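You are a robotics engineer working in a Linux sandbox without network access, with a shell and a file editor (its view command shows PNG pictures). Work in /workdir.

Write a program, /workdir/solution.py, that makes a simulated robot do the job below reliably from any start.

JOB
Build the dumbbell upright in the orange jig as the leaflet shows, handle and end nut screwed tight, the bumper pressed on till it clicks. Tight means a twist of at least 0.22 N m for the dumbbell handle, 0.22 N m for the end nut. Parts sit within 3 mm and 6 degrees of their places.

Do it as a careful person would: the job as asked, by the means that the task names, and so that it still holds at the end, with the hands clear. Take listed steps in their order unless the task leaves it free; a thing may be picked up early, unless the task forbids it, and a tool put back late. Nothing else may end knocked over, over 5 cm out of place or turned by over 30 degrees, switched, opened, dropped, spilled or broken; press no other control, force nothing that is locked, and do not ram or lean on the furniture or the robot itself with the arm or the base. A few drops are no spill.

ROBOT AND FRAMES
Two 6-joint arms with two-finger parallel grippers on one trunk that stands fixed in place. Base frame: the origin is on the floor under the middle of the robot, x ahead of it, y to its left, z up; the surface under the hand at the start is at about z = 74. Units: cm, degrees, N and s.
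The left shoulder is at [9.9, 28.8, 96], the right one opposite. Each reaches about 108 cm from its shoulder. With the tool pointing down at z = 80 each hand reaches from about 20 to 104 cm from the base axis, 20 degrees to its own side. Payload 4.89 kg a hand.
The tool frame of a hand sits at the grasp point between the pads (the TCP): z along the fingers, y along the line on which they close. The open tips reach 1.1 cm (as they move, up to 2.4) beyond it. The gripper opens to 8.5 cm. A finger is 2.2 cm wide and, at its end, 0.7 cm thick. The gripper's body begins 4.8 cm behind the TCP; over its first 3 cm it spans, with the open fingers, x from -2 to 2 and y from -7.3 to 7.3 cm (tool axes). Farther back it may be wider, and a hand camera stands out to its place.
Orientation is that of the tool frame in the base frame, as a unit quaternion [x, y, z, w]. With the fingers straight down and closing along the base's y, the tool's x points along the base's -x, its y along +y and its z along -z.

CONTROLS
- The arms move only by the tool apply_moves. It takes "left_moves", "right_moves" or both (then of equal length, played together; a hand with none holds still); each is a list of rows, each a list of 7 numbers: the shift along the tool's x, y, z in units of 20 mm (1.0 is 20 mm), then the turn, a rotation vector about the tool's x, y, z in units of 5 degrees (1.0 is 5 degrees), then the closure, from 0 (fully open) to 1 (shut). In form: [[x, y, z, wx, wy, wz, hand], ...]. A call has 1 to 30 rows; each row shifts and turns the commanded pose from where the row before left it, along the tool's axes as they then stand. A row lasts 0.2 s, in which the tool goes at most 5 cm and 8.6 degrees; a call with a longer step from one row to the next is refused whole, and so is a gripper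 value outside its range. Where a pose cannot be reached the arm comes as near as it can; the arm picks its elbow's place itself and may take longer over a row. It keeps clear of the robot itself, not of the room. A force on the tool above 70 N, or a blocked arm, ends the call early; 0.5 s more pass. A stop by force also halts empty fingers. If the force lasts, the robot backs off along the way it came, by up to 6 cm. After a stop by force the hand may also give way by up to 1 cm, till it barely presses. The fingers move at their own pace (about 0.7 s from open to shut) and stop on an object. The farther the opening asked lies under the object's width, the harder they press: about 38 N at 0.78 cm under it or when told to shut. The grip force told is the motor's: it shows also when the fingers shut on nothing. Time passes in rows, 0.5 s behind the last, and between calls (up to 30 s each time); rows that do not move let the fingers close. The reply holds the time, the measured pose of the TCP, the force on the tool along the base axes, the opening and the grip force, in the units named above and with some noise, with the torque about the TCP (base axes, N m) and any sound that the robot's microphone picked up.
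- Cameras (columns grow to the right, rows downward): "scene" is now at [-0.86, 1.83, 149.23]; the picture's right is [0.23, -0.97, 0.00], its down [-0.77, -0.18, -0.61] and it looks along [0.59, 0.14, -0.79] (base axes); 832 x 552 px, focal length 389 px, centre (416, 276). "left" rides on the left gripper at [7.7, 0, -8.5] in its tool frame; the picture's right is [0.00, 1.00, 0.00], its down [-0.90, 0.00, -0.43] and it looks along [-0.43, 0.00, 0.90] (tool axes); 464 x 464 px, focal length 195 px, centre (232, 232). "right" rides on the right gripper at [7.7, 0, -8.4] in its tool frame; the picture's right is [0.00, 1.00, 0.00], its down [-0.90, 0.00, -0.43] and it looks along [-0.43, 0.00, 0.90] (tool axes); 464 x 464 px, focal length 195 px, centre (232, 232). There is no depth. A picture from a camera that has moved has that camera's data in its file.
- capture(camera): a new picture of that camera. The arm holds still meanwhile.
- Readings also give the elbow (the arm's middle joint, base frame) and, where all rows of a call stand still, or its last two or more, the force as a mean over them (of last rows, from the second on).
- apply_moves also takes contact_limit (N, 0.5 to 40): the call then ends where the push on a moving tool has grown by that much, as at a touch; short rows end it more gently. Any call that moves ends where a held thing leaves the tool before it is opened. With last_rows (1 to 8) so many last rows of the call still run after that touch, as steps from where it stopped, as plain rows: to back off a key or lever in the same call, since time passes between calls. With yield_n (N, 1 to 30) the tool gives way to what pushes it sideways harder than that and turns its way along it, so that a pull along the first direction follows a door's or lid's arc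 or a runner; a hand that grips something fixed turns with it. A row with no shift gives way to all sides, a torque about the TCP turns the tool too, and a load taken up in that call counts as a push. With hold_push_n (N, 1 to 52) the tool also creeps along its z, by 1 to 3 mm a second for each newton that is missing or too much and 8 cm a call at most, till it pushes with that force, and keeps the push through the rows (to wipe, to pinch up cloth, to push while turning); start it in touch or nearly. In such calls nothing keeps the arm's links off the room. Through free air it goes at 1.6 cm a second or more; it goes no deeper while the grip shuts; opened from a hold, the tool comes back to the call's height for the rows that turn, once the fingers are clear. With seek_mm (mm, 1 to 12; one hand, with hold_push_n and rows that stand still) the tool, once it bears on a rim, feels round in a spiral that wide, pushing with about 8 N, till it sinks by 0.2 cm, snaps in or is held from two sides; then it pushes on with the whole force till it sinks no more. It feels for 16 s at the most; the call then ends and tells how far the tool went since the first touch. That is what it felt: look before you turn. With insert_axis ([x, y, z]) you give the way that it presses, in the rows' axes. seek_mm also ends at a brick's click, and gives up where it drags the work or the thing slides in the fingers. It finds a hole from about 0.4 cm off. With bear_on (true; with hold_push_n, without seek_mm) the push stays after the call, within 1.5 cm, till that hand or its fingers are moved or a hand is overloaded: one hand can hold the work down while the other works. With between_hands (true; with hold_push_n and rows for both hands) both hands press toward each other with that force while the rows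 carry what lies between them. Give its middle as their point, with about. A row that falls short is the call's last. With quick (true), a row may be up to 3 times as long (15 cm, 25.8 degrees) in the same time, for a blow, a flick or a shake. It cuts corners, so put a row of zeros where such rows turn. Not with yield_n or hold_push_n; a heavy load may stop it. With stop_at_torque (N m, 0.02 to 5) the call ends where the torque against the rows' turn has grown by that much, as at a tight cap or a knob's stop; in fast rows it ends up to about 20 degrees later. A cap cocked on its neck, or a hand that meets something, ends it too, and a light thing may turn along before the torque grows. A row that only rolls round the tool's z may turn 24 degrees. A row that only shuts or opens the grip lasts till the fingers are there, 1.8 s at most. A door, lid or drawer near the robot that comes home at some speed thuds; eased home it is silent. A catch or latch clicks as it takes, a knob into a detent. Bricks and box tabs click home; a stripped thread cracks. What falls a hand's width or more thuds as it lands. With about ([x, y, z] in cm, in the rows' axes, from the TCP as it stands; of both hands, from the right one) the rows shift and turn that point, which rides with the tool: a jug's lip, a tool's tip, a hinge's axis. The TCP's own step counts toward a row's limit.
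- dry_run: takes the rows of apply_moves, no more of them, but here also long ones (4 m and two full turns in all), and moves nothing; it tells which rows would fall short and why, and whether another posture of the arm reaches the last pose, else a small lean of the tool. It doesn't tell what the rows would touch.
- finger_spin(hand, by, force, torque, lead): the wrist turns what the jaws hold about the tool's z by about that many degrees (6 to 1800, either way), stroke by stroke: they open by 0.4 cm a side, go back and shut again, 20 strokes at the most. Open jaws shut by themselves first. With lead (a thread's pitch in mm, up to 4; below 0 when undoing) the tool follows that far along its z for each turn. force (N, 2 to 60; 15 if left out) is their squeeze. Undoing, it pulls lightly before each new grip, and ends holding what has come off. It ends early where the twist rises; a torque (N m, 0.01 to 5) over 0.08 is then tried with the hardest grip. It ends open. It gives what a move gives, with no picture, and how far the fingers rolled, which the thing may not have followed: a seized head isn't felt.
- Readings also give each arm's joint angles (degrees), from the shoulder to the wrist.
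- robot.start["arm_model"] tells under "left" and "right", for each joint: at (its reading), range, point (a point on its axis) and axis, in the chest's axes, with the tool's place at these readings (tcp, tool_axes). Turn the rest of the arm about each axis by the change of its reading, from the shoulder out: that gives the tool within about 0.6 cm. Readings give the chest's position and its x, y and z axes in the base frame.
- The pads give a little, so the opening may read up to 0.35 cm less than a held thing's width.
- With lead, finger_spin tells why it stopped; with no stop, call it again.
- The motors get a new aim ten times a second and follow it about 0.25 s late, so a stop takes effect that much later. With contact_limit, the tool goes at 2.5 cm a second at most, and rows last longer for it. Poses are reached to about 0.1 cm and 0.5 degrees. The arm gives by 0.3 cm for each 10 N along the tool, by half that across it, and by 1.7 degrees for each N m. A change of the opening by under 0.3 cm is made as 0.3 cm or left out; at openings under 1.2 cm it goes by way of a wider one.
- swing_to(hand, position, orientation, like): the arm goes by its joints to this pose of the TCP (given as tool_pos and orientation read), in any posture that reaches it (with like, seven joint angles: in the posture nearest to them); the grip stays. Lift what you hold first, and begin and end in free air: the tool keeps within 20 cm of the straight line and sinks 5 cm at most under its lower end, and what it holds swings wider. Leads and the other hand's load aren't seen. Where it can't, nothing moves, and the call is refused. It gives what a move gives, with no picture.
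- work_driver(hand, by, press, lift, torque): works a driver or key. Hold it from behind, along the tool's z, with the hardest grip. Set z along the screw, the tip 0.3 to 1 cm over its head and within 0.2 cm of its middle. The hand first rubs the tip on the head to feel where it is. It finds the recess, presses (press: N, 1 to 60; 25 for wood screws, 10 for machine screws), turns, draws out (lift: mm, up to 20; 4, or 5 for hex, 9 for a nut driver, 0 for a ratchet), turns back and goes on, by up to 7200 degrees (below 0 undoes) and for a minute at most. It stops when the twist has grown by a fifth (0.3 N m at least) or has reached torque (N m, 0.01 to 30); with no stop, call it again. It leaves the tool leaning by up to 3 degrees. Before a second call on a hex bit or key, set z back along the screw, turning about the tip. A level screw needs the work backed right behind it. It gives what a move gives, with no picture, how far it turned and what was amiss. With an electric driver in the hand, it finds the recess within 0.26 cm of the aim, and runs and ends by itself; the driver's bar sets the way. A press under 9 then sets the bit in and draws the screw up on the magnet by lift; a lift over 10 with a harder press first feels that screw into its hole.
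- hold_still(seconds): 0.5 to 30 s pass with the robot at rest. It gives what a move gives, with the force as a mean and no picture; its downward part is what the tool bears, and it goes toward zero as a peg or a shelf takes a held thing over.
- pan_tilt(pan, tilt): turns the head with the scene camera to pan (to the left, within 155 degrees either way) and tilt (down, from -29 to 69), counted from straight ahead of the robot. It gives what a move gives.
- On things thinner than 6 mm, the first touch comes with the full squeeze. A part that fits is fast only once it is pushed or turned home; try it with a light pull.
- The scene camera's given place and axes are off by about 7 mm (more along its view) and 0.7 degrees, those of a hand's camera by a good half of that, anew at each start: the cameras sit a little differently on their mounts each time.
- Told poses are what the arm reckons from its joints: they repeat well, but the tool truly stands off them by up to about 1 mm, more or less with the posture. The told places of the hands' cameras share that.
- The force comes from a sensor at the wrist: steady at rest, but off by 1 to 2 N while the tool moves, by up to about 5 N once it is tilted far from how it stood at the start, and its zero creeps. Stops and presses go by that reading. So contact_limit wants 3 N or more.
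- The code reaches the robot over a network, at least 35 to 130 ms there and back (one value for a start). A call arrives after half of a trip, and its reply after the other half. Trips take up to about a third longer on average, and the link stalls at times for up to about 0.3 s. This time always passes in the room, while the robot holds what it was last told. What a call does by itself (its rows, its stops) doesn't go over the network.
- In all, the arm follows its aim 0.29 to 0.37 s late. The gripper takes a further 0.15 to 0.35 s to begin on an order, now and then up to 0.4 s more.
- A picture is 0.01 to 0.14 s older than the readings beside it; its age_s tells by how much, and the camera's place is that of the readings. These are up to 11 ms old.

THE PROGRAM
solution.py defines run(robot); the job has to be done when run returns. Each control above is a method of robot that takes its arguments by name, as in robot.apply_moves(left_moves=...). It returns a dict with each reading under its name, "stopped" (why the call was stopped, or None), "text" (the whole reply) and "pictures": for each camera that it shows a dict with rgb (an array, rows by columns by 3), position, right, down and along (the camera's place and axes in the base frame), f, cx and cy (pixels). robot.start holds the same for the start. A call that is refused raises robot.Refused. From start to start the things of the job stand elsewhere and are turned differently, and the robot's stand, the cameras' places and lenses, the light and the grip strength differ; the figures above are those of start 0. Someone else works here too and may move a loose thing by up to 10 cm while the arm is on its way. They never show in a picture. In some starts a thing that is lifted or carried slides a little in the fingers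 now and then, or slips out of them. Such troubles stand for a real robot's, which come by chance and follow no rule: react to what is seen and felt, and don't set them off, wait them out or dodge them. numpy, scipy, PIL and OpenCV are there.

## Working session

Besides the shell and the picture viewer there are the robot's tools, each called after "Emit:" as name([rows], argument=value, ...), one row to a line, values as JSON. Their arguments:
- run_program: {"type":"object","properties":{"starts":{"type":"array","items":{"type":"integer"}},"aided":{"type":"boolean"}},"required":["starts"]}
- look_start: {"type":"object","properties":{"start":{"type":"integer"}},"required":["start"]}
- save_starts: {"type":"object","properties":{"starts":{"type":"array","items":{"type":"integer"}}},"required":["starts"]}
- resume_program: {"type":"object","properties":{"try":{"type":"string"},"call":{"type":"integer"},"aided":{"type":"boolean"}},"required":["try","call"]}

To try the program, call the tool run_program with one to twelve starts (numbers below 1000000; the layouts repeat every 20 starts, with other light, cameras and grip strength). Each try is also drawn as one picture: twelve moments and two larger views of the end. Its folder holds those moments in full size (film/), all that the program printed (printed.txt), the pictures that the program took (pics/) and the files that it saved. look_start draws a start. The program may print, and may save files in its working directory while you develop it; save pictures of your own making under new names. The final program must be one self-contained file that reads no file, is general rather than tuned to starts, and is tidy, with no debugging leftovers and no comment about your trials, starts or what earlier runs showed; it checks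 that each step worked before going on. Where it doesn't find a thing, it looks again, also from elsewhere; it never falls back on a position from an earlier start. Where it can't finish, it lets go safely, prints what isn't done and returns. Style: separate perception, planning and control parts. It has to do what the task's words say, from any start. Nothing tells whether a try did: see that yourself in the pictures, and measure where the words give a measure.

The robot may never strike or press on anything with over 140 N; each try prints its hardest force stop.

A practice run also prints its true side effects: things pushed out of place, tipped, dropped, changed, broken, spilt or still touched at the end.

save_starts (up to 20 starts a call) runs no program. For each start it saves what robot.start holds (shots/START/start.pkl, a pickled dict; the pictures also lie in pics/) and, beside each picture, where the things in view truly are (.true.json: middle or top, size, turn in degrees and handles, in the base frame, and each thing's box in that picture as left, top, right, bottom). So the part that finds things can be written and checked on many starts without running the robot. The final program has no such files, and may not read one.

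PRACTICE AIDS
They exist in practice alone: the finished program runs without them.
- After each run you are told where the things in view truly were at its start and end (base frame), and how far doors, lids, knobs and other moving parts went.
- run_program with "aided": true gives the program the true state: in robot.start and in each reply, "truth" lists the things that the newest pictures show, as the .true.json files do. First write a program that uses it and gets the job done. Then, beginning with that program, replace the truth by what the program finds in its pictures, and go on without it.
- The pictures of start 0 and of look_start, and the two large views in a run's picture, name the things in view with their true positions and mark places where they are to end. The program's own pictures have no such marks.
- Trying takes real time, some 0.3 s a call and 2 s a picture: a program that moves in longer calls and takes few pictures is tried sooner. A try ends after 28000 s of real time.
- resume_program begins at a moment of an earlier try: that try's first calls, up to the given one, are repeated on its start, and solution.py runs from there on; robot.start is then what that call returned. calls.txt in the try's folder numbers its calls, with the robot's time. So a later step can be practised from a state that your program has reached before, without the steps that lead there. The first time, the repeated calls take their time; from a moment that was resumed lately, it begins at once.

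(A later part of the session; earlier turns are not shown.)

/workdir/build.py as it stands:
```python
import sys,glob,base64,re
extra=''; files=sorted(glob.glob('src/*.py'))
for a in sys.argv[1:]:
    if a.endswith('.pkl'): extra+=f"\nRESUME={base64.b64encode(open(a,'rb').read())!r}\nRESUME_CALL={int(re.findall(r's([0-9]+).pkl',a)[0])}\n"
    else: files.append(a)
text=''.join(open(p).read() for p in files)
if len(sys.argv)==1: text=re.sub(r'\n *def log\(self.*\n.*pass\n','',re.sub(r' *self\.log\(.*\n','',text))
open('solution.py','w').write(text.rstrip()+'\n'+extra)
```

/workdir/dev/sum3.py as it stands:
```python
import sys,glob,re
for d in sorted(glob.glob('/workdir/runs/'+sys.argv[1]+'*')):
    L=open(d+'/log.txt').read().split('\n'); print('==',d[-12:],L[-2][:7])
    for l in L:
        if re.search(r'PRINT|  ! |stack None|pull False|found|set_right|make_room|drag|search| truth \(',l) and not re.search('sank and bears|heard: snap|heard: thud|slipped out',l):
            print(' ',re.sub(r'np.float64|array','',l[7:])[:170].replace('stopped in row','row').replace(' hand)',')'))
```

```bash
cd /workdir; cat src/10_perception.py
```

```text
# ======================================================================================
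# Perception
# ======================================================================================

# hue (angle in the plane of red-blue and magenta-green), its tolerance, and the least saturation
COLOURS = {'green': (-94, 25, 0.2), 'yellow': (-34, 20, 0.2), 'orange': (8, 20, 0.22),
           'red': (41, 12, 0.2), 'blue': (175, 35, 0.15)}
TABLE_GREEN = 0.13      # how much greener the table top is than grey
PLAIN_KINDS = ('head', 'nut', 'bumper')
BALL = np.array([p for p in np.mgrid[-1:2, -1:2, -1:2].reshape(3, -1).T if p.any()], float)
BALL /= length(BALL)[:, None]


def ramp(value, low, high):
    return np.clip((value - low) / (high - low), 0, 1).astype(np.float32)


def circle(radius, z, count=16):
    return lifted(radius * unit(np.arange(count) * 360 / count), z)


def placed(points, places):
    """Points of a thing's own frame at each place (x, y, yaw) on the table."""
    ahead, aside = unit(places[:, None, 2]), unit(places[:, None, 2] + 90)
    return lifted(places[:, None, :2] + points[:, :1] * ahead + points[:, 1:2] * aside, TABLE + points[:, 2])


class View:
    """A picture with its camera, and maps of how well each pixel fits each material."""

    def __init__(self, picture, mount, offset):
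        self.rgb = np.asarray(picture['rgb'], np.float32)
        u, _, v = np.linalg.svd(np.array([picture['right'], picture['down'], picture['along']], float))
        self.told_axes, self.told_position = u @ v, np.array(picture['position'], float) + offset
        self.focal, self.centre = picture['f'], np.array([picture['cx'], picture['cy']]) - 0.5
        self.seen = np.ones(self.rgb.shape[:2], np.float32)
        self.maps = {}
        self.correct(mount)

    def correct(self, mount):
        """Applies a shift and a turn of the camera in its own axes."""
        self.position = self.told_position + mount[:3] @ self.told_axes
        self.axes = Rotation.from_rotvec(mount[3:], degrees=True).as_matrix() @ self.told_axes

    def project(self, points):
        local = (points - self.position) @ self.axes.T
        return np.clip(local[..., :2] / np.maximum(local[..., 2:], 1e-3), -40, 40) * self.focal + self.centre

    def sample(self, image, points):
        pixels = self.project(points).astype(np.float32).reshape(-1, 2)
        padded = np.pad(pixels, ((0, -len(pixels) % 1024), (0, 0))).reshape(-1, 1024, 2)
        return cv2.remap(image, padded, None, cv2.INTER_LINEAR).ravel()[:len(pixels)].reshape(points.shape[:-1])

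    def hide(self, points):
        """Leaves out the pixels that a convex thing with these points covers."""
        points = points[(points - self.position) @ self.axes[2] > 1.0]
        if len(points) > 2:
            cv2.fillConvexPoly(self.seen, cv2.convexHull(self.project(points).round().astype(np.int32)), 0.0)

    def hide_spheres(self, centres, radii):
        for centre, radius in zip(centres, radii):
            if length(centre - self.position) > radius + 1:
                self.hide(centre + radius * BALL)

    def hide_cylinders(self, cylinders, margin):
        for x, y, radius, top in cylinders:
            self.hide(np.vstack([circle(radius + margin, TABLE), circle(radius + margin, top)]) + [x, y, 0])

    def hide_leaflet(self, leaflet):
        corners = leaflet_corners(leaflet)
        share = np.linspace(0, 1, 12)[:, None, None, None]
        points = (corners[:, None] * share + corners * (1 - share)).reshape(-1, 3)
        self.hide((points[:, None] + 0.8 * BALL[::3]).reshape(-1, 3))

    def read_colours(self, table_points):
        """Makes the maps, with the colours taken against those of the table at these points."""
        log = np.log(cv2.GaussianBlur(self.rgb, (0, 0), 0.7) + 8)
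        magenta = (log[..., 0] + log[..., 2]) / 2 - log[..., 1]
        warmth, light = (log[..., 0] - log[..., 2]) / 2, log.mean(2)
        points = table_points[self.sample(self.seen, table_points) > 0.99]
        if len(points) < 30:
            raise Trouble('the table is not in view')
        greenest = self.sample(magenta, points)
        points = points[np.abs(greenest - np.percentile(greenest, 30)) < 0.04]
        table_magenta, table_warmth = np.median(self.sample(magenta, points)), np.median(self.sample(warmth, points))
        magenta, warmth = magenta - table_magenta, warmth - table_warmth
        balanced = self.rgb * np.exp([0.025 - table_warmth, table_magenta + TABLE_GREEN, table_warmth - 0.025])
        chroma = (balanced @ [[0.5, 0.5], [-1, 0], [0.5, -0.5]]).astype(np.float32)
        top = ((np.abs(magenta) < 0.045) & (np.abs(warmth) < 0.14)).astype(np.float32)
        weight = cv2.blur(top * self.seen, (41, 41)) + 1e-3
        light -= (cv2.blur(top * self.seen * light, (41, 41)) + 1e-3 * np.median(self.sample(light, points))) / weight
        hue = np.degrees(np.arctan2(magenta - TABLE_GREEN, warmth + 0.025))
        saturation = np.hypot(magenta - TABLE_GREEN, warmth + 0.025)
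        for name, (angle, tolerance, least) in COLOURS.items():
            self.maps[name] = (ramp(np.abs(wrap(hue - angle)), tolerance + 4, tolerance - 4)
                               * ramp(saturation, least - 0.04, least + 0.06))
        plain = ramp(magenta, 0.025, 0.095) * ramp(saturation, 0.27, 0.19)
        self.maps.update(table=top, plain=plain, light=light, magenta=magenta, chroma=chroma,
                         dark=ramp(light, -0.4, -0.8) * ramp(saturation, 0.4, 0.3))

    def share(self, name, points):
        """The mean of a map over the last axis of the points, and the share of them that is in view."""
        seen = self.sample(self.seen, points)
        return (self.sample(self.maps[name], points) * seen).sum(-1) / (seen.sum(-1) + 0.3), seen.mean(-1)

    def match(self, probes, places):
        """How well a thing, told by probes (map, points, weight), fits at each place; 0 where it is hidden."""
        shares = [self.share(name, placed(points, places)) for name, points, _ in probes]
        score = sum(weight * mean for (_, _, weight), (mean, _) in zip(probes, shares))
        return np.where(shares[0][1] > 0.7, score, 0.0)

    def best_match(self, probes, places, spread):
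        """The best of these places, refined within `spread` (x, y, yaw), and its score."""
        best = places[np.argmax(self.match(probes, places))]
        offsets = np.mgrid[-2:3, -2:3, -2:3].reshape(3, -1).T / 2
        for scale in (1.0, 0.4):
            near = best + np.unique(offsets * spread * scale, axis=0)
            score = self.match(probes, near)
            best = near[score >= score.max() - 0.01].mean(0)
        return best, float(score.max())

    def bearings(self, xy):
        """Places that face away from the camera."""
        return np.column_stack([xy, bearing(xy - self.position[:2])])


# ---- finding things ----

def patch(along, across, z):
    return np.array([(s, a, z) for s in along for a in across], float)


def round_probes(name, radius, hole, z):
    inside = np.vstack([circle(radius - 0.35, z), circle((radius + hole) / 2 - 0.1, z)])
    return [(name, inside, 1.0), (name, circle(radius + 0.7, z, 24), -0.7)]


def handle_probes(lying):
    grip, stud = np.linspace(3.2, 8.0, 7), np.linspace(12.6, 16.8, 6)
    steel = (0.4, 1.2, 2.1, 9.0, 9.8, 10.6, 11.2)
    probes = [('dark', patch(grip, (-0.9, 0, 0.9), 0), 0.45), ('plain', patch(steel, (-0.6, 0.6), 0), 0.35),
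              ('plain', patch(stud, (0,), 0), 0.3), ('dark', patch(steel[1:-2], (-0.5, 0.5), 0), -0.2),
              ('plain', np.vstack([patch(grip, (-2.3, 2.3), 0), patch(stud, (-1.4, 1.4), 0)]), -0.5)]
    if lying:
        probes.append(('plain', patch((-1.6, -2.6), (-0.5, 0.5), 0), -0.15))
        return [(name, points + [-HANDLE_MIDDLE, 0, SOCKET.radius], weight) for name, points, weight in probes]
    return [(name, points[:, ::-1], weight) for name, points, weight in probes]


def part_probes(part):
    if part.kind == 'handle' and part.tilt:
        return handle_probes(True)
    if part.kind == 'handle':
        body, stud = np.linspace(0.5, COLLAR.end, 8), np.linspace(*TOP_STUD[:2], 6)
        inside = np.vstack([patch(body, (-1.0, 1.0), 0), patch(stud, (0,), 0)])[:, ::-1]
        inside = np.vstack([inside, circle(1.5, COLLAR.end, 12)])
        return [('plain', inside, 1.0), ('plain', patch(body, (-2.7, 2.7), 0)[:, ::-1], -0.7)]
    if part.kind in DISCS:
        return round_probes(part.kind, SHAPES[part.kind].radius, HUB_RADIUS, SHAPES[part.kind].middle)
    return round_probes('plain', 1.8, 0.0, 1.0) + [('plain', circle(3.8, 1.0, 24), -0.3)]


def leaflet_probes():
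    across, half = np.linspace(-19, 19, 20), LEAFLET_WIDTH / 2
    rise = np.linspace(0.02, 0.2, 5)[:, None] * [LEAFLET_LEAN, 0, LEAFLET_HEIGHT]
    paper = np.vstack([patch((0.4,), across, 0.7), rise + [0, half - 0.8, 0], rise - [0, half - 0.8, 0]])
    beside = np.vstack([rise + [0, half + 1.5, 0], rise - [0, half + 1.5, 0]])
    return [('plain', paper, 1.0), ('plain', patch((-1.0,), across, 0), -0.6), ('plain', beside, -0.3)]


def level_grid(low, high, spacing):
    return np.mgrid[low[0]:high[0]:spacing, low[1]:high[1]:spacing].reshape(2, -1).T


def table_grid(world, spacing, margin):
    """Points on the table, this far from its edges and clear of the foot of any wall."""
    grid = level_grid(world.table.min(0), world.table.max(0), spacing)
    return grid[(world.inside_table(grid) > margin) & (world.inside_walls(grid) > 6.0)]


def with_yaws(xy, yaws):
    return np.column_stack([np.repeat(xy, len(yaws), 0), np.tile(yaws, len(xy))])


def find_table(view):
    """The outline of the table top."""
    grid = level_grid((5, -110), (135, 110), 0.5)
    mask = (view.sample(view.maps['table'], lifted(grid, TABLE)) > 0.5).astype(np.uint8).reshape(260, -1)
    mask = cv2.morphologyEx(cv2.medianBlur(mask, 5), cv2.MORPH_OPEN, np.ones((7, 7), np.uint8))
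    count, labels, stats, _ = cv2.connectedComponentsWithStats(mask)
    if count < 2:
        raise Trouble('the table is not in view')
    points = grid[labels.ravel() == 1 + np.argmax(stats[1:, cv2.CC_STAT_AREA])].astype(np.float32)
    corners = cv2.boxPoints(cv2.minAreaRect(points)).astype(float)
    return corners[np.argsort(bearing(corners - corners.mean(0)))]


def find_leaflet(view, grid):
    """The leaflet's foot line (x, y, angle), or None."""
    edge = (view.sample(view.maps['plain'], lifted(grid + [1.5, 0], TABLE)) > 0.5) \
        & (view.sample(view.maps['table'], lifted(grid - [1.5, 0], TABLE)) > 0.5)
    if not edge.any():
        return None
    place, score = view.best_match(leaflet_probes(), with_yaws(grid[edge][::2], np.arange(-24, 25, 3)), (1, 2, 3))
    return place if score > 0.55 else None


def find_round(view, probes, grid, least, apart):
    """The places of round things, best first, with their scores."""
    name, inside, _ = probes[0]
    near = view.sample(cv2.dilate(view.maps[name] * view.seen, np.ones((3, 3))),
                       lifted(grid + [1.3, 0.9], TABLE + inside[0, 2])) > 0.3
    near |= view.sample(view.maps[name], lifted(grid - [1.3, 0.9], TABLE + inside[0, 2])) > 0.3
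    near |= view.sample(view.maps[name], lifted(grid, TABLE + inside[0, 2])) > 0.3
    places, found = with_yaws(grid[near], [0.0]), []
    score = view.match(probes, places) if len(places) else np.zeros(0)
    while len(places) and score.max() > least:
        place, best = view.best_match(probes, places[[np.argmax(score)]], (0.5, 0.5, 0))
        found.append((place[:2], best))
        far = length(places[:, :2] - place[:2]) > apart
        places, score = places[far], score[far]
    return found


def find_jig(view, grid):
    found = find_round(view, round_probes('orange', JIG_RADIUS, 2.0, JIG_HEIGHT), grid, 0.4, 9.0)
    return found[0][0] if found else None


def find_tabs(views, jig, yaws):
    """Which of these directions is that of the jig's two bolting tabs."""
    along = (-5.9, -5.1, 5.1, 5.9)
    probes = [('orange', patch(along, (-0.7, 0.7), 0.4), 1.0), ('orange', patch(along, (-2.0, 2.0), 0.4), -1.0)]
    return yaws[np.argmax(sum(view.match(probes, with_yaws(jig[None], yaws)) for view in views))]


def toward_stud(view, place):
    """The place (x, y, yaw) of a lying handle, turned end for end if its stud shows beyond the grip's other end."""
    stud, grip = np.linspace(12.6, 16.8, 8) - HANDLE_MIDDLE, (GRIP.start + GRIP.end) / 2 - HANDLE_MIDDLE
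    ends = [place, np.r_[place[:2] + 2 * grip * unit(place[2]), place[2] + 180]]
    evidence = []
    for end in ends:
        near = end + np.outer(np.arange(-9, 10, 1.5), [0, 0, 1])
        on, seen = view.share('plain', placed(patch(stud, (0,), SOCKET.radius), near))
        beside = view.share('plain', placed(patch(stud, (-1.5, 1.5), SOCKET.radius), near))[0]
        evidence.append(((on - beside) * seen).max())
    return ends[int(evidence[1] > evidence[0] + 0.25)]


def find_handle(view, grid):
    best = None
    for lying, z in ((True, SOCKET.radius), (False, HANDLE_MIDDLE)):
        xy = grid[view.share('dark', placed(circle(0.7, z, 6), with_yaws(grid, [0.0])))[0] > 0.6]
        if len(xy):
            places = with_yaws(xy, np.arange(0, 360, 6)) if lying else view.bearings(xy)
            place, score = view.best_match(handle_probes(lying), places, (0.5, 0.5, 5 * lying))
            if score > (0.55 if best is None else best.score):
                place = toward_stud(view, place) if lying else place
                best = Part('handle', place[:2], place[2], 90.0 * lying, score=score)
    return best


def plain_evidence(view, xy):
    """How much a grey or black blob looks like the head, the nut and the bumper."""
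    place = view.bearings(xy[None])
    light = np.median(view.sample(view.maps['light'], placed(circle(0.9, 1.0), place)))
    wide = view.share('plain', placed(patch((-0.4, 0, 0.4), (-1.85, 1.85), 1.5), place))[0][0]
    steel = np.clip(light + 0.65, -0.5, 0.5) * 2 + (wide - 0.4)
    stud = np.array([(0, 0, z) for z in np.linspace(5.6, 7.4, 6)])
    ray = placed(stud, place)[0, -1] - view.position
    shown = HEAD_LENGTH * length(ray[:2]) / abs(ray[2]) > 3.2
    on, seen = view.share('plain', placed(stud, place))
    beside = view.share('plain', placed(np.vstack([stud + [0, 1.5, 0], stud - [0, 1.5, 0]]), place))[0]
    studded = float((on[0] - beside[0] - 0.25 * (1 - beside[0])) * seen[0]) if shown else 0.0
    return {'head': steel + studded, 'nut': steel - studded, 'bumper': -steel - studded}


def name_plain_parts(view, blobs, world):
    """Gives each wanted kind to the blob that looks most like it; where another naming is as good, with doubt."""
    evidence = [plain_evidence(view, xy) for xy, _ in blobs]
    for known in world.parts:
        for (xy, _), marks in zip(blobs, evidence):
            if known.kind in marks and length(known.at - xy) < 2.0:
                marks[known.kind] += 0.15 if known.doubtful else 0.4
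    kinds = [kind for kind in PLAIN_KINDS if world.wanted(kind)]
    worth = {pick: sum(evidence[i][kind] + 1.5 * blobs[i][1] for i, kind in zip(pick, kinds) if i >= 0)
             for pick in itertools.product(range(-1, len(blobs)), repeat=len(kinds))
             if all(pick.count(i) == 1 for i in pick if i >= 0)}
    best = max(worth, key=worth.get)
    rivals = [pick for pick in worth if worth[pick] > worth[best] - 0.3]
    return [Part(kind, blobs[i][0], score=blobs[i][1], doubtful=any(i in pick and pick[n] != i for pick in rivals))
            for n, (i, kind) in enumerate(zip(best, kinds)) if i >= 0]


def find_parts(view, grid, world, least):
    """The wanted parts that this view shows at the points of the grid with at least this score."""
    parts = [Part(kind, xy, score=score) for kind in DISCS for xy, score in
             find_round(view, part_probes(Part(kind, None)), grid, least, 3.5)[:world.wanted(kind)]]
    seen = view.seen.copy()
    handle = find_handle(view, grid) if world.wanted('handle') else None
    if handle and handle.score > least + 0.2:
        parts.append(handle)
    for part in parts:
        view.hide_cylinders(outline(part), 0.2)
    blobs = find_round(view, part_probes(Part('nut', None)), grid, least + 0.1, 3.0)[:5]
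    parts += name_plain_parts(view, blobs, world)
    view.seen = seen
    return parts


def looks_its_kind(view, part, world):
    """False if a close view shows that a grey part is rather another of the grey ones."""
    if part.kind not in PLAIN_KINDS:
        return True
    evidence = plain_evidence(view, part.at)
    return max(evidence[kind] for kind in PLAIN_KINDS if world.wanted(kind)) < evidence[part.kind] + 0.25


def find_strays(view, world, kind):
    """Places with the material of this kind that no known part explains, the clearest first."""
    for part in world.parts:
        only_hub = part.kind in DISCS and part.kind != kind
        view.hide_cylinders([(*part.at, HUB_RADIUS, part.middle[2] + 0.6)] if only_hub else outline(part), 0.4)
    grid = table_grid(world, 0.5, 2.5)
    grid = grid[length(grid - view.position[:2]) < 1.6 * (view.position[2] - TABLE)]
    probes = [(kind if kind in DISCS else 'plain', np.vstack([circle(0.4, 1.5, 6), circle(0.9, 1.5, 10)]), 1.0)]
    return [xy for xy, _ in find_round(view, probes, grid, 0.45, 4.0) if not world.is_refuted(kind, xy)]


def take_stock(view, world):
    """Lists the loose parts anew.  A known part stays as it is known unless bare table shows in its place."""
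    view.hide_leaflet(world.leaflet)
    view.hide_cylinders(world.tower(), 0.4)
    found = [part for part in find_parts(view, table_grid(world, 0.5, 3.0), world, 0.35)
             if not world.is_refuted(part.kind, part.at)]
    parts = []
    for known in world.parts:
        same = [part for part in found if part.kind == known.kind and (known.askew or known.tilt == part.tilt)
                and length(known.at - part.at) < (2.3 if known.stands else 3.0)]
        bare, shown = view.share('table', known.middle + circle(1.0, 0.0))
        if same:
            found.remove(same[0])
        if same or bare < 0.7 or shown < 0.7 or (known.askew and not known.doubtful):
            parts.append(known)
    world.parts = parts
    for part in found:
        if len(world.known(part.kind)) < world.wanted(part.kind):
            part.doubtful |= world.upset
            parts.append(part)
```

```bash
cd /workdir; for s in 111 114; do grep -n -B4 -A9 "did not close" runs/035_start$s/log.txt | cut -c1-250 | grep -v view; echo; done; grep -B4 -A9 "met something" runs/035_start100/log.txt | cut -c1-250| grep -v view; echo; grep -B6 -A16 "slid far" runs/035_start112/log.txt | cut -c1-200| grep -v view; echo; grep -B2 -A2 snap runs/035_start114/log.txt runs/035_start118/log.txt | cut -c1-200
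```

```text
35-  91.5 c58 stack [-0.1  -0.04]
36-  91.5 c58 take green [ 61.15 -13.41] left [ 61.15 -13.41  76.3  -35.26   0.  ] 6.40 6.10
38: 101.8 c64 PRINT step 2: the fingers did not close on the green part
39- 104.7 c66 survey
41- 108.6 c68   parts gre[70.6  0.4] yel[34.1 13.8] yel[49.1 40.5] blu[ 41.9 -18.8] blu[46.5 -3.2] red[62.5 40.5] red[68.6 12. ] han[ 69.5 -30.1]90 nut[78.1 -6.9] bum[45.9 16.1] gre[64.8 -7.6]
42- 108.6 c68 advance 1
44- 112.5 c70 stack [-0.05 -0.03]
45- 112.5 c70 take green [64.75 -7.56] left [ 64.75  -7.56  76.3  -30.11   0.  ] 6.40 3.25
47- 121.8 c76   took [63.88 -7.71] 1.00 [ 63.91  -7.73  76.31 -30.54   0.  ] 3.88 4.67

33-  84.2 c58 stack [ 0.05 -0.03]
34-  84.2 c58 take green [40.47 -6.64] left [ 40.47  -6.64  76.3  -41.69   0.  ] 6.40 3.32
36:  93.9 c64 PRINT step 2: the fingers did not close on the green part
37-  96.5 c66 survey
39- 100.0 c68   parts gre[65.6 -6.1] yel[38.9 37.4] yel[60.6 26.6] blu[ 38.5 -16.4] blu[49.9  3. ] red[66.6 15.5] red[63.3 44.9] han[ 83.7 -15.6]90 nut[51.6 21.5] bum[73.  -3.3] gre[40.  -1.2]
40- 100.0 c68 advance 1
42- 104.0 c70 stack [ 0.01 -0.04]
43- 104.0 c70 take green [39.98 -1.22] left [ 39.98  -1.22  76.3  -37.72   0.  ] 6.40 4.05
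45- 113.4 c76   took [40.85 -1.02] 0.99 [ 40.92  -1.    76.32 -36.99   0.  ] 3.24 4.68

 155.6 c85 stack [0.05 0.03]
 155.6 c85 take yellow [70.82 38.85] left [70.82 38.85 76.23  9.14  0.  ] 6.80 4.46
 162.1 c89 PRINT step 3: the fingers met something above the yellow part
 165.0 c91 survey
 168.4 c93   parts yel[54.8 21.1] blu[44.4 17.7] blu[76.   9.2] red[45.3 27.7] red[53.3 40.6] han[ 49.7 -11.4]90 nut[78.2 19.1] bum[48.8  8.4] gre[79.5  0.3] yel[69.  43.7]
 168.4 c93 advance 2
 172.5 c95 stack [ 0.06 -0.  ]
 172.5 c95 take yellow [68.96 43.7 ] left [68.96 43.7  76.23 13.84  0.  ] 6.80 6.03
 182.8 c101   took [68.86 43.63] 0.97 [68.88 43.65 76.25 13.79  0.  ] 6.03 5.07

 246.2 c155 stack [0.05 0.  ]
 246.2 c155 take handle [56.5  -4.24] left [56.5  -4.24 88.4  38.8   0.  ] 5.40 14.79
 257.7 c161   took [56.49 -4.31] 0.72 [56.49 -4.32 88.39 38.75  0.  ] 14.81 1.16
 264.7 c165 touch handle (0, 0) 4.15 1.18 [-0.1 -1.8 -1.7] [ 0.1  -0.09  0.  ]
 264.7 c165 PRINT step 6: the handle part has slid far in the fingers
 267.4 c167 PRINT step 6: the handle part is fast on the stack
 268.6 c168 survey
 273.3 c170   parts gre[43.3 23.7] yel[65.  31.4] blu[66.5  4.2] nut[73. -6.] bum[34.5 22.7] red[46.5 35.8]
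 273.3 c170 advance 5
 273.3 c170 fasten 5
 289.9 c175 stroke 150.17 False 0.35 94.58 [-2.4  1.1  3.1] 0.03 3.88
 294.9 c176 stroke 150.08 False 0.28 94.51 [0.4 2.5 3.1] 0.03 3.88
 312.0 c183 stroke 149.99 False 0.21 94.39 [-3.1  1.1  3.9] 0.03 3.84
 317.0 c184 stroke 150.09 False 0.13 94.30 [-0.1  1.   3.5] 0.05 3.84
 335.4 c192 stroke 149.87 False 0.06 94.31 [-1.4  0.1  3.5] 0.04 3.88
 340.7 c193 stroke 150.23 False 0.00 94.22 [-0.5  0.4  3.5] 0.02 3.88
 356.7 c199 stroke 149.72 False 0.00 94.16 [-3.   0.4  3.4] 0.05 3.88
 358.6 c200 stroke 34.31 True 0.00 94.16 [-1.9  0.   0.8] -0.17 3.88
 361.1 c202 twists [0.17 0.51]
 364.0 c204 advance 6

runs/035_start114/log.txt- 676.1 c356 top 0.16
runs/035_start114/log.txt- 680.1 c359 press 20.00 0.13 [-0.7 -0.3  0.2] 
runs/035_start114/log.txt: 682.3 c360   ! right  ['heard: snap'] [ 57.69   3.82 102.77] 0.00
runs/035_start114/log.txt: 684.1 c362 press 35.00 0.03 [ 0.4  0.5 -0.6] heard: snap
runs/035_start114/log.txt- 686.2 c365   view 48
runs/035_start114/log.txt- 686.2 c365 stack [-0.01  0.01]
--
runs/035_start118/log.txt- 724.4 c354 top 0.14
runs/035_start118/log.txt- 728.5 c357 press 20.00 0.11 [-0.1  1.3  0.1] 
runs/035_start118/log.txt: 730.9 c358   ! left  ['heard: snap'] [ 67.8   -1.2  102.73] 0.00
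runs/035_start118/log.txt: 732.7 c360 press 35.00 -0.01 [-0.3  0.4  0.7] heard: snap
runs/035_start118/log.txt- 735.0 c363   view 47
runs/035_start118/log.txt- 735.0 c363 stack [0.02 0.01]
```

Emit:
run_program(starts=[2120,2121,2122,2123,2124,2125,2126,2127,2128,2129,2130,2131])

```text
start 2120: the program ran to its end; ended at 730 s after 373 calls; force stops 0; side effects: none; picture: runs/036_start2120/film.png
truly, at the start (base frame, cm): studded head middle [62.7, 31.7, 77.8], turned 178.0 degrees; green weight disc middle [91.4, -11.0, 74.5], turned 171.0 degrees; yellow weight disc middle [70.6, 38.7, 74.5], turned 90.0 degrees; blue weight disc middle [44.5, 18.1, 74.6], turned 34.0 degrees; red weight disc middle [45.3, 28.1, 74.7], turned -100.0 degrees; red weight disc middle [53.3, 40.7, 74.7], turned 162.0 degrees; blue weight disc middle [75.7, 9.4, 74.6], turned -131.0 degrees; yellow weight disc middle [54.8, 21.1, 74.5], turned 140.0 degrees; green weight disc middle [74.6, -18.5, 74.5], turned -112.0 degrees; dumbbell handle middle [48.0, -13.0, 75.9], turned -124.0 degrees; end nut middle [77.8, 19.2, 75.2], turned 140.0 degrees; end bumper middle [48.9, 9.1, 74.6], turned 69.0 degrees; leaflet middle [88.4, 46.3, 87.3], turned -95.0 degrees
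truly, at the end (base frame, cm): green weight disc middle [67.9, 18.8, 96.9], turned -168.0 degrees; yellow weight disc middle [67.9, 18.8, 77.9], turned 68.0 degrees; blue weight disc middle [67.8, 18.8, 94.7], turned 38.0 degrees; red weight disc middle [67.8, 18.8, 93.4], turned -110.0 degrees; red weight disc middle [67.8, 18.8, 80.4], turned 132.0 degrees; blue weight disc middle [67.8, 18.8, 79.1], turned -129.0 degrees; yellow weight disc middle [67.9, 18.8, 95.8], turned 138.0 degrees; green weight disc middle [67.8, 18.8, 76.9], turned -169.0 degrees; dumbbell handle middle [67.8, 18.8, 89.8], turned -136.0 degrees; end nut middle [67.8, 18.8, 98.6], turned -152.0 degrees; end bumper middle [67.8, 18.8, 99.8], turned 84.0 degrees
the dumbbell is built

start 2121: the program ran to its end; ended at 794 s after 377 calls; force stops 0; side effects: none; picture: runs/036_start2121/film.png
truly, at the start (base frame, cm): studded head middle [64.9, 22.5, 77.8], turned 130.0 degrees; green weight disc middle [55.2, 13.1, 74.5], turned 78.0 degrees; yellow weight disc middle [53.7, 25.8, 74.5], turned 62.0 degrees; blue weight disc middle [50.7, -24.0, 74.6], turned 30.0 degrees; red weight disc middle [55.3, 45.1, 74.7], turned 105.0 degrees; red weight disc middle [43.5, 21.9, 74.7], turned -2.0 degrees; blue weight disc middle [48.9, -4.2, 74.6], turned -178.0 degrees; yellow weight disc middle [64.7, 33.0, 74.5], turned 66.0 degrees; green weight disc middle [67.2, -24.5, 74.5], turned 3.0 degrees; dumbbell handle middle [70.6, 15.0, 75.9], turned -119.0 degrees; end nut middle [53.7, 5.3, 75.2], turned -66.0 degrees; end bumper middle [63.8, -1.6, 74.6], turned 116.0 degrees; leaflet middle [90.9, 34.9, 87.3], turned -90.0 degrees
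truly, at the end (base frame, cm): studded head middle [62.8, 13.8, 78.4], turned 146.0 degrees; green weight disc middle [62.8, 13.8, 76.9], turned 74.0 degrees; yellow weight disc middle [62.8, 13.8, 95.8], turned 50.0 degrees; blue weight disc middle [62.9, 13.8, 79.1], turned 56.0 degrees; red weight disc middle [62.9, 13.8, 80.4], turned 65.0 degrees; red weight disc middle [62.8, 13.8, 93.4], turned -7.0 degrees; blue weight disc middle [62.8, 13.8, 94.7], turned -159.0 degrees; yellow weight disc middle [62.9, 13.8, 77.9], turned 40.0 degrees; green weight disc middle [62.8, 13.8, 96.9], turned -27.0 degrees; dumbbell handle middle [62.8, 13.8, 89.8], turned -102.0 degrees; end nut middle [62.8, 13.8, 98.6], turned 11.0 degrees; end bumper middle [62.8, 13.8, 99.8], turned 67.0 degrees
the dumbbell is built

start 2122: the program ran to its end; ended at 744 s after 376 calls; force stops 0; side effects: none; picture: runs/036_start2122/film.png
truly, at the start (base frame, cm): studded head middle [54.5, 26.0, 77.8], turned 159.0 degrees; green weight disc middle [47.8, -2.1, 74.5], turned -110.0 degrees; yellow weight disc middle [66.4, 10.3, 74.5], turned -158.0 degrees; blue weight disc middle [50.5, -10.8, 74.6], turned 21.0 degrees; red weight disc middle [56.7, 37.4, 74.7], turned 164.0 degrees; red weight disc middle [70.0, 31.2, 74.7], turned 37.0 degrees; blue weight disc middle [65.2, -2.8, 74.6], turned -65.0 degrees; yellow weight disc middle [36.4, 29.1, 74.5], turned -165.0 degrees; green weight disc middle [61.6, -15.2, 74.5], turned -79.0 degrees; dumbbell handle middle [86.2, -15.8, 75.9], turned -154.0 degrees; end nut middle [39.3, 11.3, 75.2], turned -165.0 degrees; end bumper middle [70.0, -28.0, 74.6], turned 60.0 degrees; leaflet middle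 [85.7, 23.8, 87.3], turned -90.0 degrees
truly, at the end (base frame, cm): studded head middle [57.8, 3.8, 78.4], turned 146.0 degrees; green weight disc middle [57.9, 3.8, 96.9], turned -112.0 degrees; yellow weight disc middle [57.9, 3.8, 95.8], turned -169.0 degrees; blue weight disc middle [57.9, 3.8, 79.1], turned 31.0 degrees; red weight disc middle [57.9, 3.8, 80.4], turned 126.0 degrees; red weight disc middle [57.8, 3.8, 93.4], turned 8.0 degrees; blue weight disc middle [57.8, 3.9, 94.7], turned -68.0 degrees; yellow weight disc middle [57.9, 3.8, 77.9], turned 165.0 degrees; green weight disc middle [57.9, 3.8, 76.9], turned -66.0 degrees; dumbbell handle middle [57.8, 3.8, 89.8], turned -88.0 degrees; end nut middle [57.8, 3.8, 98.6], turned -110.0 degrees; end bumper middle [57.8, 3.8, 99.8], turned 90.0 degrees
the dumbbell is built

start 2123: the program ran to its end; ended at 725 s after 361 calls; force stops 0; side effects: none; picture: runs/036_start2123/film.png
truly, at the start (base frame, cm): studded head middle [55.6, 31.9, 77.8], turned -45.0 degrees; green weight disc middle [68.3, -6.7, 74.5], turned -87.0 degrees; yellow weight disc middle [61.4, 14.5, 74.5], turned 63.0 degrees; blue weight disc middle [87.9, -9.3, 74.6], turned 156.0 degrees; red weight disc middle [76.5, -4.2, 74.7], turned 108.0 degrees; red weight disc middle [72.2, 33.7, 74.7], turned 103.0 degrees; blue weight disc middle [55.2, -6.1, 74.6], turned -156.0 degrees; yellow weight disc middle [78.2, 20.6, 74.5], turned -59.0 degrees; green weight disc middle [79.0, -16.1, 74.5], turned 47.0 degrees; dumbbell handle middle [65.3, -21.2, 75.9], turned 145.0 degrees; end nut middle [80.1, -31.3, 75.2], turned -2.0 degrees; end bumper middle [56.5, 7.3, 74.6], turned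 9.0 degrees; leaflet middle [96.5, 20.8, 87.3], turned -87.0 degrees
truly, at the end (base frame, cm): green weight disc middle [67.8, 3.7, 96.9], turned -92.0 degrees; yellow weight disc middle [67.8, 3.7, 95.8], turned 54.0 degrees; blue weight disc middle [67.8, 3.8, 79.1], turned 167.0 degrees; red weight disc middle [67.8, 3.7, 93.4], turned 104.0 degrees; red weight disc middle [67.8, 3.8, 80.4], turned 74.0 degrees; blue weight disc middle [67.8, 3.7, 94.7], turned -147.0 degrees; yellow weight disc middle [67.8, 3.8, 77.9], turned -77.0 degrees; green weight disc middle [67.8, 3.8, 76.9], turned 56.0 degrees; dumbbell handle middle [67.8, 3.8, 89.8], turned -99.0 degrees; end nut middle [67.8, 3.8, 98.6], turned 62.0 degrees; end bumper middle [67.8, 3.8, 99.8], turned 9.0 degrees
the dumbbell is built

start 2124: the program ran to its end; ended at 791 s after 384 calls; force stops 0; side effects: none; picture: runs/036_start2124/film.png
truly, at the start (base frame, cm): studded head middle [69.5, 17.8, 77.8], turned -83.0 degrees; green weight disc middle [67.5, -1.4, 74.5], turned -65.0 degrees; yellow weight disc middle [68.2, 28.3, 74.5], turned 85.0 degrees; blue weight disc middle [54.6, -26.3, 74.6], turned 6.0 degrees; red weight disc middle [53.7, 53.0, 74.7], turned -28.0 degrees; red weight disc middle [44.1, 30.0, 74.7], turned 1.0 degrees; blue weight disc middle [44.7, 7.7, 74.6], turned 170.0 degrees; yellow weight disc middle [54.6, 40.9, 74.5], turned -9.0 degrees; green weight disc middle [53.0, 2.5, 74.5], turned -177.0 degrees; dumbbell handle middle [44.7, -10.3, 75.9], turned -128.0 degrees; end nut middle [51.5, 17.5, 75.2], turned -64.0 degrees; end bumper middle [64.8, -17.4, 74.6], turned 144.0 degrees; leaflet middle [85.9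, 25.4, 87.3], turned -92.0 degrees; balm tin middle [53.8, -62.0, 75.1], turned -82.0 degrees
truly, at the end (base frame, cm): studded head middle [57.8, 13.8, 78.4], turned -94.0 degrees; green weight disc middle [57.7, 13.8, 96.9], turned -76.0 degrees; yellow weight disc middle [57.7, 13.8, 95.8], turned 69.0 degrees; blue weight disc middle [57.8, 13.9, 79.1], turned 37.0 degrees; red weight disc middle [57.8, 13.9, 80.4], turned -77.0 degrees; red weight disc middle [57.8, 13.8, 93.4], turned -16.0 degrees; blue weight disc middle [57.8, 13.8, 94.7], turned -179.0 degrees; yellow weight disc middle [57.8, 13.9, 77.9], turned -43.0 degrees; green weight disc middle [57.8, 13.9, 76.9], turned -156.0 degrees; dumbbell handle middle [57.8, 13.8, 89.8], turned -152.0 degrees; end nut middle [57.8, 13.8, 98.6], turned -44.0 degrees; end bumper middle [57.8, 13.8, 99.8], turned 170.0 degrees
the dumbbell is built

start 2125: the program ran to its end; ended at 713 s after 367 calls; force stops 0; side effects: none; picture: runs/036_start2125/film.png
truly, at the start (base frame, cm): studded head middle [50.4, 49.6, 77.8], turned 96.0 degrees; green weight disc middle [36.5, 10.8, 74.5], turned -1.0 degrees; yellow weight disc middle [46.0, 28.4, 74.5], turned -113.0 degrees; blue weight disc middle [35.2, -20.1, 74.6], turned -31.0 degrees; red weight disc middle [68.5, 50.3, 74.7], turned 45.0 degrees; red weight disc middle [65.9, 24.1, 74.7], turned 83.0 degrees; blue weight disc middle [50.0, 16.1, 74.6], turned -89.0 degrees; yellow weight disc middle [56.3, 37.8, 74.5], turned -92.0 degrees; green weight disc middle [54.0, -11.5, 74.5], turned -77.0 degrees; dumbbell handle middle [71.5, -4.7, 75.9], turned -32.0 degrees; end nut middle [69.1, 15.7, 75.2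], turned -36.0 degrees; end bumper middle [73.2, 8.1, 74.6], turned -81.0 degrees; leaflet middle [85.4, 35.1, 87.3], turned -94.0 degrees
truly, at the end (base frame, cm): green weight disc middle [57.9, 13.8, 96.9], turned 9.0 degrees; yellow weight disc middle [57.9, 13.8, 95.8], turned -131.0 degrees; blue weight disc middle [57.8, 13.8, 94.7], turned 4.0 degrees; red weight disc middle [57.9, 13.8, 80.4], turned 7.0 degrees; red weight disc middle [57.8, 13.9, 93.4], turned 69.0 degrees; blue weight disc middle [57.9, 13.8, 79.1], turned -93.0 degrees; yellow weight disc middle [57.9, 13.8, 77.9], turned -121.0 degrees; green weight disc middle [57.8, 13.8, 76.9], turned -58.0 degrees; dumbbell handle middle [57.8, 13.8, 89.8], turned -96.0 degrees; end nut middle [57.8, 13.8, 98.6], turned 12.0 degrees; end bumper middle [57.8, 13.8, 99.8], turned -72.0 degrees
the dumbbell is built

start 2126: the program ran to its end; ended at 739 s after 358 calls; force stops 0; side effects: none; picture: runs/036_start2126/film.png
truly, at the start (base frame, cm): studded head middle [64.0, 2.9, 77.8], turned 146.0 degrees; green weight disc middle [42.1, 1.7, 74.5], turned -133.0 degrees; yellow weight disc middle [69.2, 42.1, 74.5], turned -41.0 degrees; blue weight disc middle [64.5, -7.4, 74.6], turned -102.0 degrees; red weight disc middle [60.9, 31.6, 74.7], turned 144.0 degrees; red weight disc middle [70.3, 22.8, 74.7], turned 108.0 degrees; blue weight disc middle [89.1, -9.7, 74.6], turned 158.0 degrees; yellow weight disc middle [58.9, 13.5, 74.5], turned -156.0 degrees; green weight disc middle [79.2, 6.4, 74.5], turned 38.0 degrees; dumbbell handle middle [76.5, -13.3, 75.9], turned 88.0 degrees; end nut middle [54.9, -1.0, 75.2], turned -120.0 degrees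; end bumper middle [75.7, 14.4, 74.6], turned -144.0 degrees; balm tin middle [63.8, -67.0, 75.1], turned -82.0 degrees; sports tape roll middle [52.8, -67.0, 75.2], turned 90.0 degrees
truly, at the end (base frame, cm): green weight disc middle [67.8, 8.8, 96.9], turned 158.0 degrees; yellow weight disc middle [67.9, 8.8, 77.9], turned -75.0 degrees; blue weight disc middle [67.8, 8.8, 94.7], turned -155.0 degrees; red weight disc middle [67.8, 8.8, 80.4], turned 120.0 degrees; red weight disc middle [67.8, 8.8, 93.4], turned 93.0 degrees; blue weight disc middle [67.8, 8.8, 79.1], turned 172.0 degrees; yellow weight disc middle [67.8, 8.8, 95.8], turned -161.0 degrees; green weight disc middle [67.9, 8.8, 76.9], turned 44.0 degrees; dumbbell handle middle [67.8, 8.8, 89.8], turned -96.0 degrees; end nut middle [67.8, 8.8, 98.6], turned -55.0 degrees; end bumper middle [67.8, 8.8, 99.8], turned -150.0 degrees
the dumbbell is built

start 2127: the program ran to its end; ended at 772 s after 386 calls; force stops 0; side effects: none; picture: runs/036_start2127/film.png
truly, at the start (base frame, cm): studded head middle [78.7, 15.9, 77.8], turned -19.0 degrees; green weight disc middle [57.4, -20.9, 74.5], turned -111.0 degrees; yellow weight disc middle [53.7, 31.6, 74.5], turned -34.0 degrees; blue weight disc middle [54.9, -5.3, 74.6], turned 45.0 degrees; red weight disc middle [64.2, 45.0, 74.7], turned -8.0 degrees; red weight disc middle [65.3, 30.3, 74.7], turned -121.0 degrees; blue weight disc middle [71.8, -0.7, 74.6], turned -67.0 degrees; yellow weight disc middle [74.6, 23.9, 74.5], turned 158.0 degrees; green weight disc middle [91.8, -5.5, 74.5], turned 143.0 degrees; dumbbell handle middle [55.1, 12.0, 75.9], turned 95.0 degrees; end nut middle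 [87.2, 6.2, 75.2], turned 36.0 degrees; end bumper middle [79.5, 8.7, 74.6], turned -98.0 degrees; leaflet middle [95.7, 33.8, 87.3], turned -90.0 degrees; balm tin middle [63.8, -62.0, 75.1], turned -82.0 degrees; sports tape roll middle [52.8, -62.0, 75.2], turned 90.0 degrees
truly, at the end (base frame, cm): green weight disc middle [67.8, 13.8, 76.9], turned -129.0 degrees; yellow weight disc middle [67.8, 13.8, 77.9], turned -53.0 degrees; blue weight disc middle [67.9, 13.8, 79.1], turned 12.0 degrees; red weight disc middle [67.9, 13.8, 80.4], turned -40.0 degrees; red weight disc middle [67.8, 13.8, 93.4], turned -137.0 degrees; blue weight disc middle [67.8, 13.7, 94.7], turned -137.0 degrees; yellow weight disc middle [67.7, 13.7, 95.8], turned 149.0 degrees; green weight disc middle [67.8, 13.7, 96.9], turned 77.0 degrees; dumbbell handle middle [67.8, 13.8, 89.8], turned -137.0 degrees; end nut middle [67.8, 13.8, 98.6], turned 84.0 degrees; end bumper middle [67.8, 13.8, 99.8], turned -92.0 degrees
the dumbbell is built

start 2128: the program ran to its end; ended at 813 s after 398 calls; force stops 0; side effects: none; picture: runs/036_start2128/film.png
truly, at the start (base frame, cm): studded head middle [76.3, 51.8, 77.8], turned -62.0 degrees; green weight disc middle [52.6, -19.1, 74.5], turned 78.0 degrees; yellow weight disc middle [71.0, 41.2, 74.5], turned 16.0 degrees; blue weight disc middle [50.1, -3.3, 74.6], turned 82.0 degrees; red weight disc middle [63.3, 30.2, 74.7], turned -84.0 degrees; red weight disc middle [75.5, 23.1, 74.7], turned 66.0 degrees; blue weight disc middle [77.6, 12.5, 74.6], turned -48.0 degrees; yellow weight disc middle [50.6, 40.9, 74.5], turned -162.0 degrees; green weight disc middle [80.5, 2.8, 74.5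], turned 91.0 degrees; dumbbell handle middle [56.7, -13.6, 75.9], turned -130.0 degrees; end nut middle [59.5, 3.3, 75.2], turned -27.0 degrees; end bumper middle [57.7, 12.7, 74.6], turned 156.0 degrees
truly, at the end (base frame, cm): green weight disc middle [62.8, 18.8, 96.9], turned 111.0 degrees; yellow weight disc middle [62.9, 18.8, 95.8], turned -4.0 degrees; blue weight disc middle [62.8, 18.8, 79.1], turned 103.0 degrees; red weight disc middle [62.8, 18.8, 93.4], turned -66.0 degrees; red weight disc middle [62.8, 18.8, 80.4], turned 57.0 degrees; blue weight disc middle [62.9, 18.8, 94.7], turned -112.0 degrees; yellow weight disc middle [62.8, 18.8, 77.9], turned 169.0 degrees; green weight disc middle [62.8, 18.8, 76.9], turned 95.0 degrees; dumbbell handle middle [62.8, 18.8, 89.8], turned -136.0 degrees; end nut middle [62.8, 18.8, 98.6], turned 16.0 degrees; end bumper middle [62.8, 18.8, 99.8], turned 171.0 degrees
the dumbbell is built

start 2129: the program ran to its end; ended at 677 s after 343 calls; force stops 0; side effects: none; picture: runs/036_start2129/film.png
truly, at the start (base frame, cm): studded head middle [36.4, 3.5, 77.8], turned 118.0 degrees; green weight disc middle [40.7, -19.3, 74.5], turned 74.0 degrees; yellow weight disc middle [47.2, 9.9, 74.5], turned -178.0 degrees; blue weight disc middle [50.8, -18.0, 74.6], turned -144.0 degrees; red weight disc middle [64.1, 5.3, 74.7], turned 130.0 degrees; red weight disc middle [62.7, 23.8, 74.7], turned -111.0 degrees; blue weight disc middle [62.3, -29.0, 74.6], turned 14.0 degrees; yellow weight disc middle [50.6, 27.9, 74.5], turned -21.0 degrees; green weight disc middle [48.5, -1.4, 74.5], turned -166.0 degrees; dumbbell handle middle [54.0, -31.2, 75.9], turned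 9.0 degrees; end nut middle [83.6, -12.6, 75.2], turned -140.0 degrees; end bumper middle [64.5, -19.1, 74.6], turned -162.0 degrees; leaflet middle [81.0, 20.8, 87.3], turned -90.0 degrees; balm tin middle [53.8, -77.0, 75.1], turned -82.0 degrees; sports tape roll middle [42.8, -77.0, 75.2], turned 90.0 degrees
truly, at the end (base frame, cm): studded head middle [57.8, -1.2, 78.4], turned 146.0 degrees; green weight disc middle [57.8, -1.2, 76.9], turned 91.0 degrees; yellow weight disc middle [57.7, -1.1, 95.8], turned 173.0 degrees; blue weight disc middle [57.9, -1.2, 79.1], turned -133.0 degrees; red weight disc middle [57.8, -1.1, 93.4], turned -179.0 degrees; red weight disc middle [57.8, -1.2, 80.4], turned -139.0 degrees; blue weight disc middle [57.8, -1.1, 94.7], turned 37.0 degrees; yellow weight disc middle [57.8, -1.2, 77.9], turned -53.0 degrees; green weight disc middle [57.8, -1.1, 96.9], turned -173.0 degrees; dumbbell handle middle [57.8, -1.2, 89.8], turned -124.0 degrees; end nut middle [57.8, -1.2, 98.6], turned -58.0 degrees; end bumper middle [57.8, -1.2, 99.8], turned -146.0 degrees
the dumbbell is built

start 2130: the program ran to its end; ended at 702 s after 338 calls; force stops 0; side effects: none; picture: runs/036_start2130/film.png
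truly, at the start (base frame, cm): studded head middle [42.1, 14.2, 77.8], turned -132.0 degrees; green weight disc middle [45.6, -26.1, 74.5], turned -82.0 degrees; yellow weight disc middle [67.8, 44.8, 74.5], turned 40.0 degrees; blue weight disc middle [68.1, -15.8, 74.6], turned 107.0 degrees; red weight disc middle [42.9, 36.0, 74.7], turned 168.0 degrees; red weight disc middle [58.2, 43.2, 74.7], turned 65.0 degrees; blue weight disc middle [58.6, 1.1, 74.6], turned -147.0 degrees; yellow weight disc middle [73.4, 20.0, 74.5], turned -93.0 degrees; green weight disc middle [43.6, -6.8, 74.5], turned 159.0 degrees; dumbbell handle middle [86.3, -2.5, 75.9], turned -59.0 degrees; end nut middle [48.9, 0.8, 75.2], turned 85.0 degrees; end bumper middle [52.1, 9.1, 74.6], turned 144.0 degrees; leaflet middle [91.3, 34.5, 87.3], turned -91.0 degrees
truly, at the end (base frame, cm): green weight disc middle [62.8, 13.8, 76.9], turned -50.0 degrees; yellow weight disc middle [62.8, 13.8, 77.9], turned 7.0 degrees; blue weight disc middle [62.8, 13.9, 79.1], turned 123.0 degrees; red weight disc middle [62.8, 13.9, 80.4], turned 139.0 degrees; red weight disc middle [62.8, 13.8, 93.4], turned 33.0 degrees; blue weight disc middle [62.8, 13.8, 94.7], turned 158.0 degrees; yellow weight disc middle [62.8, 13.8, 95.8], turned -102.0 degrees; green weight disc middle [62.8, 13.8, 96.9], turned 103.0 degrees; dumbbell handle middle [62.8, 13.8, 89.8], turned -107.0 degrees; end nut middle [62.8, 13.8, 98.6], turned 130.0 degrees; end bumper middle [62.8, 13.8, 99.8], turned 153.0 degrees
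the dumbbell is built

start 2131: the program ran to its end; ended at 667 s after 337 calls; force stops 0; side effects: none; picture: runs/036_start2131/film.png
truly, at the start (base frame, cm): studded head middle [55.8, 27.7, 77.8], turned 77.0 degrees; green weight disc middle [70.7, 0.5, 74.5], turned -175.0 degrees; yellow weight disc middle [33.5, 13.9, 74.5], turned 83.0 degrees; blue weight disc middle [45.8, -3.2, 74.6], turned -47.0 degrees; red weight disc middle [67.7, 11.8, 74.7], turned 127.0 degrees; red weight disc middle [62.4, 40.5, 74.7], turned 106.0 degrees; blue weight disc middle [41.8, -18.9, 74.6], turned -153.0 degrees; yellow weight disc middle [49.0, 40.6, 74.5], turned 86.0 degrees; green weight disc middle [60.2, -13.5, 74.5], turned -105.0 degrees; dumbbell handle middle [68.2, -27.8, 75.9], turned 81.0 degrees; end nut middle [76.8, -7.1, 75.2], turned 9.0 degrees; end bumper middle [45.9, 16.0, 74.6], turned 178.0 degrees; leaflet middle [85.1, 30.8, 87.3], turned -87.0 degrees
truly, at the end (base frame, cm): green weight disc middle [57.7, 8.8, 96.9], turned -166.0 degrees; yellow weight disc middle [57.7, 8.8, 95.8], turned 87.0 degrees; blue weight disc middle [57.8, 8.8, 94.7], turned -34.0 degrees; red weight disc middle [57.8, 8.8, 80.4], turned 119.0 degrees; red weight disc middle [57.8, 8.8, 93.4], turned 71.0 degrees; blue weight disc middle [57.9, 8.8, 79.1], turned -137.0 degrees; yellow weight disc middle [57.8, 8.8, 77.9], turned 46.0 degrees; green weight disc middle [57.8, 8.8, 76.9], turned -92.0 degrees; dumbbell handle middle [57.8, 8.8, 89.8], turned -95.0 degrees; end nut middle [57.8, 8.8, 98.6], turned 75.0 degrees; end bumper middle [57.8, 8.8, 99.8], turned 174.0 degrees
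the dumbbell is built
```

```bash
cd /workdir; python dev/sum3.py 036 | grep -v "set_right handle\|is built" | cut -c1-160; python build.py; awk 'length>120' solution.py | wc -l; wc -l solution.py; python -m pyflakes solution.py 2>&1 | head; grep -n "log(\|open(\|pickle\|truth\|import " solution.py; grep -n -i "start [0-9]\|trial\|debug\|earlier run\|todo" solution.py
```

```text
== 36_start2120  729.6 
  c115 PRINT step 5: the fingers did not close on the red part
== 36_start2121  793.6 
  c156 pull False 0.48 [ -0.1   0.  -11. ]
  c165 pull False 0.45 [ -0.3   0.7 -10.8]
== 36_start2122  743.5 
  c219 PRINT step 8: the fingers did not close on the blue part
== 36_start2123  725.1 
== 36_start2124  790.9 
  c51 found ('head', ([69.51, 17.76]), -83, 0, 0.0, (17.9))
  c60 found ('nut', ([51.46, 17.48]), 57, 0, 0.0, (19.3))
  c80 PRINT step 2: the fingers did not close on the green part
  c183 PRINT step 6: the handle part has slid far in the fingers
  c185 PRINT step 6: the handle part is fast on the stack
== 36_start2125  712.9 
== 36_start2126  739.3 
== 36_start2127  772.0 
  c252 PRINT step 10: the fingers did not close on the green part
== 36_start2128  812.7 
  c65   ! left row 3 (left): the held thing left the tool [] [80.5   2.71 81.1 ] 3.63
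  c80 found ('green', ([80.49,  2.9 ]), -43, 0, 0.0, (30.4))
  c251   ! left row 1 (left): the held thing left the tool [] [69.76 40.   80.97] 2.00
  c263 found ('yellow', ([70.91, 41.12]), 150, 0, 0.0, (37.6))
== 36_start2129  677.3 
== 36_start2130  702.0 
== 36_start2131  667.3 
0
2286 solution.py
python3.13: No module named pyflakes
7:import functools
8:import itertools
9:from collections import namedtuple
10:from dataclasses import dataclass
12:import cv2
13:import numpy as np
14:from scipy.ndimage import gaussian_filter1d
15:from scipy.optimize import least_squares
16:from scipy.spatial.transform import Rotation
340:        log = np.log(cv2.GaussianBlur(self.rgb, (0, 0), 0.7) + 8)
880:    log = np.log(cv2.GaussianBlur(view.rgb, (0, 0), 0.7) + 25)
```

```bash
cd /workdir; cat src/11_measuring.py src/12_examining.py | grep -n '#\|"""' | cut -c1-170
```

```text
1:# ---- measuring things by their edges ----
3:# A body's state: (x, y, z of its underside, yaw, lean about x, lean about y, growth of its outline)
9:    """Edge points (x, y, z, outward x, outward y, height of the wall below that may show)."""
43:    """The points and tangents of a body's edges; where a wall shows, those of its foot."""
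51:    """For each point the strongest edge within `reach` pixels across it: place, normal and strength."""
69:    """Adjusts the unknowns till model(unknowns, view) lies on the pictures' edges.  `spread` is their prior."""
91:    """Fits a part's edges from a first guess at its state."""
94:        # the near rim fades into the side wall, so only the far rim and the hub are used
104:    """The direction of a flat of the head or the nut on the table."""
111:    """Fits the sides and ends of the black grip."""
132:    """Refines the place of a part that was found in this view, if its edges fit."""
149:    """Brings the known parts that this close view shows up to date.  Returns those that it measured."""
174:    """The axis of the stack as a view from above shows it, or None if part number `step` is not its top."""
184:    """From views of the empty jig: the camera's mount, the jig's state, and how well the edges fit."""
217:# ---- telling how a part lies, from several close views ----
219:# Points on a part's edges, with their tangents (as long as the piece of edge) and the normals of the two faces that
220:# meet there, and points on its faces, with their normals (as long as the piece of face is large).
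227:    """Adds the edges and faces of one section; `hollow` is the radius left out of its two ends."""
265:    """Per pixel: how clearly and in which (doubled) direction an edge runs, and how well the material fits."""
275:    """How well the views show a part at each pose: (edge found less missed, in cm; face found less missed, in cm2)."""
307:    """Poses round a place, half of them at rest on the table: middles, turns and which of them rest."""
323:    """The part of this kind that the views show best near a place, outside the cylinders of other things."""
354:    """A part with this middle and these axes; what is nearly level or on the table is taken to be so."""
365:    """The parts that close views show round the place of a sought one.  The clearest explains its pixels first."""
```

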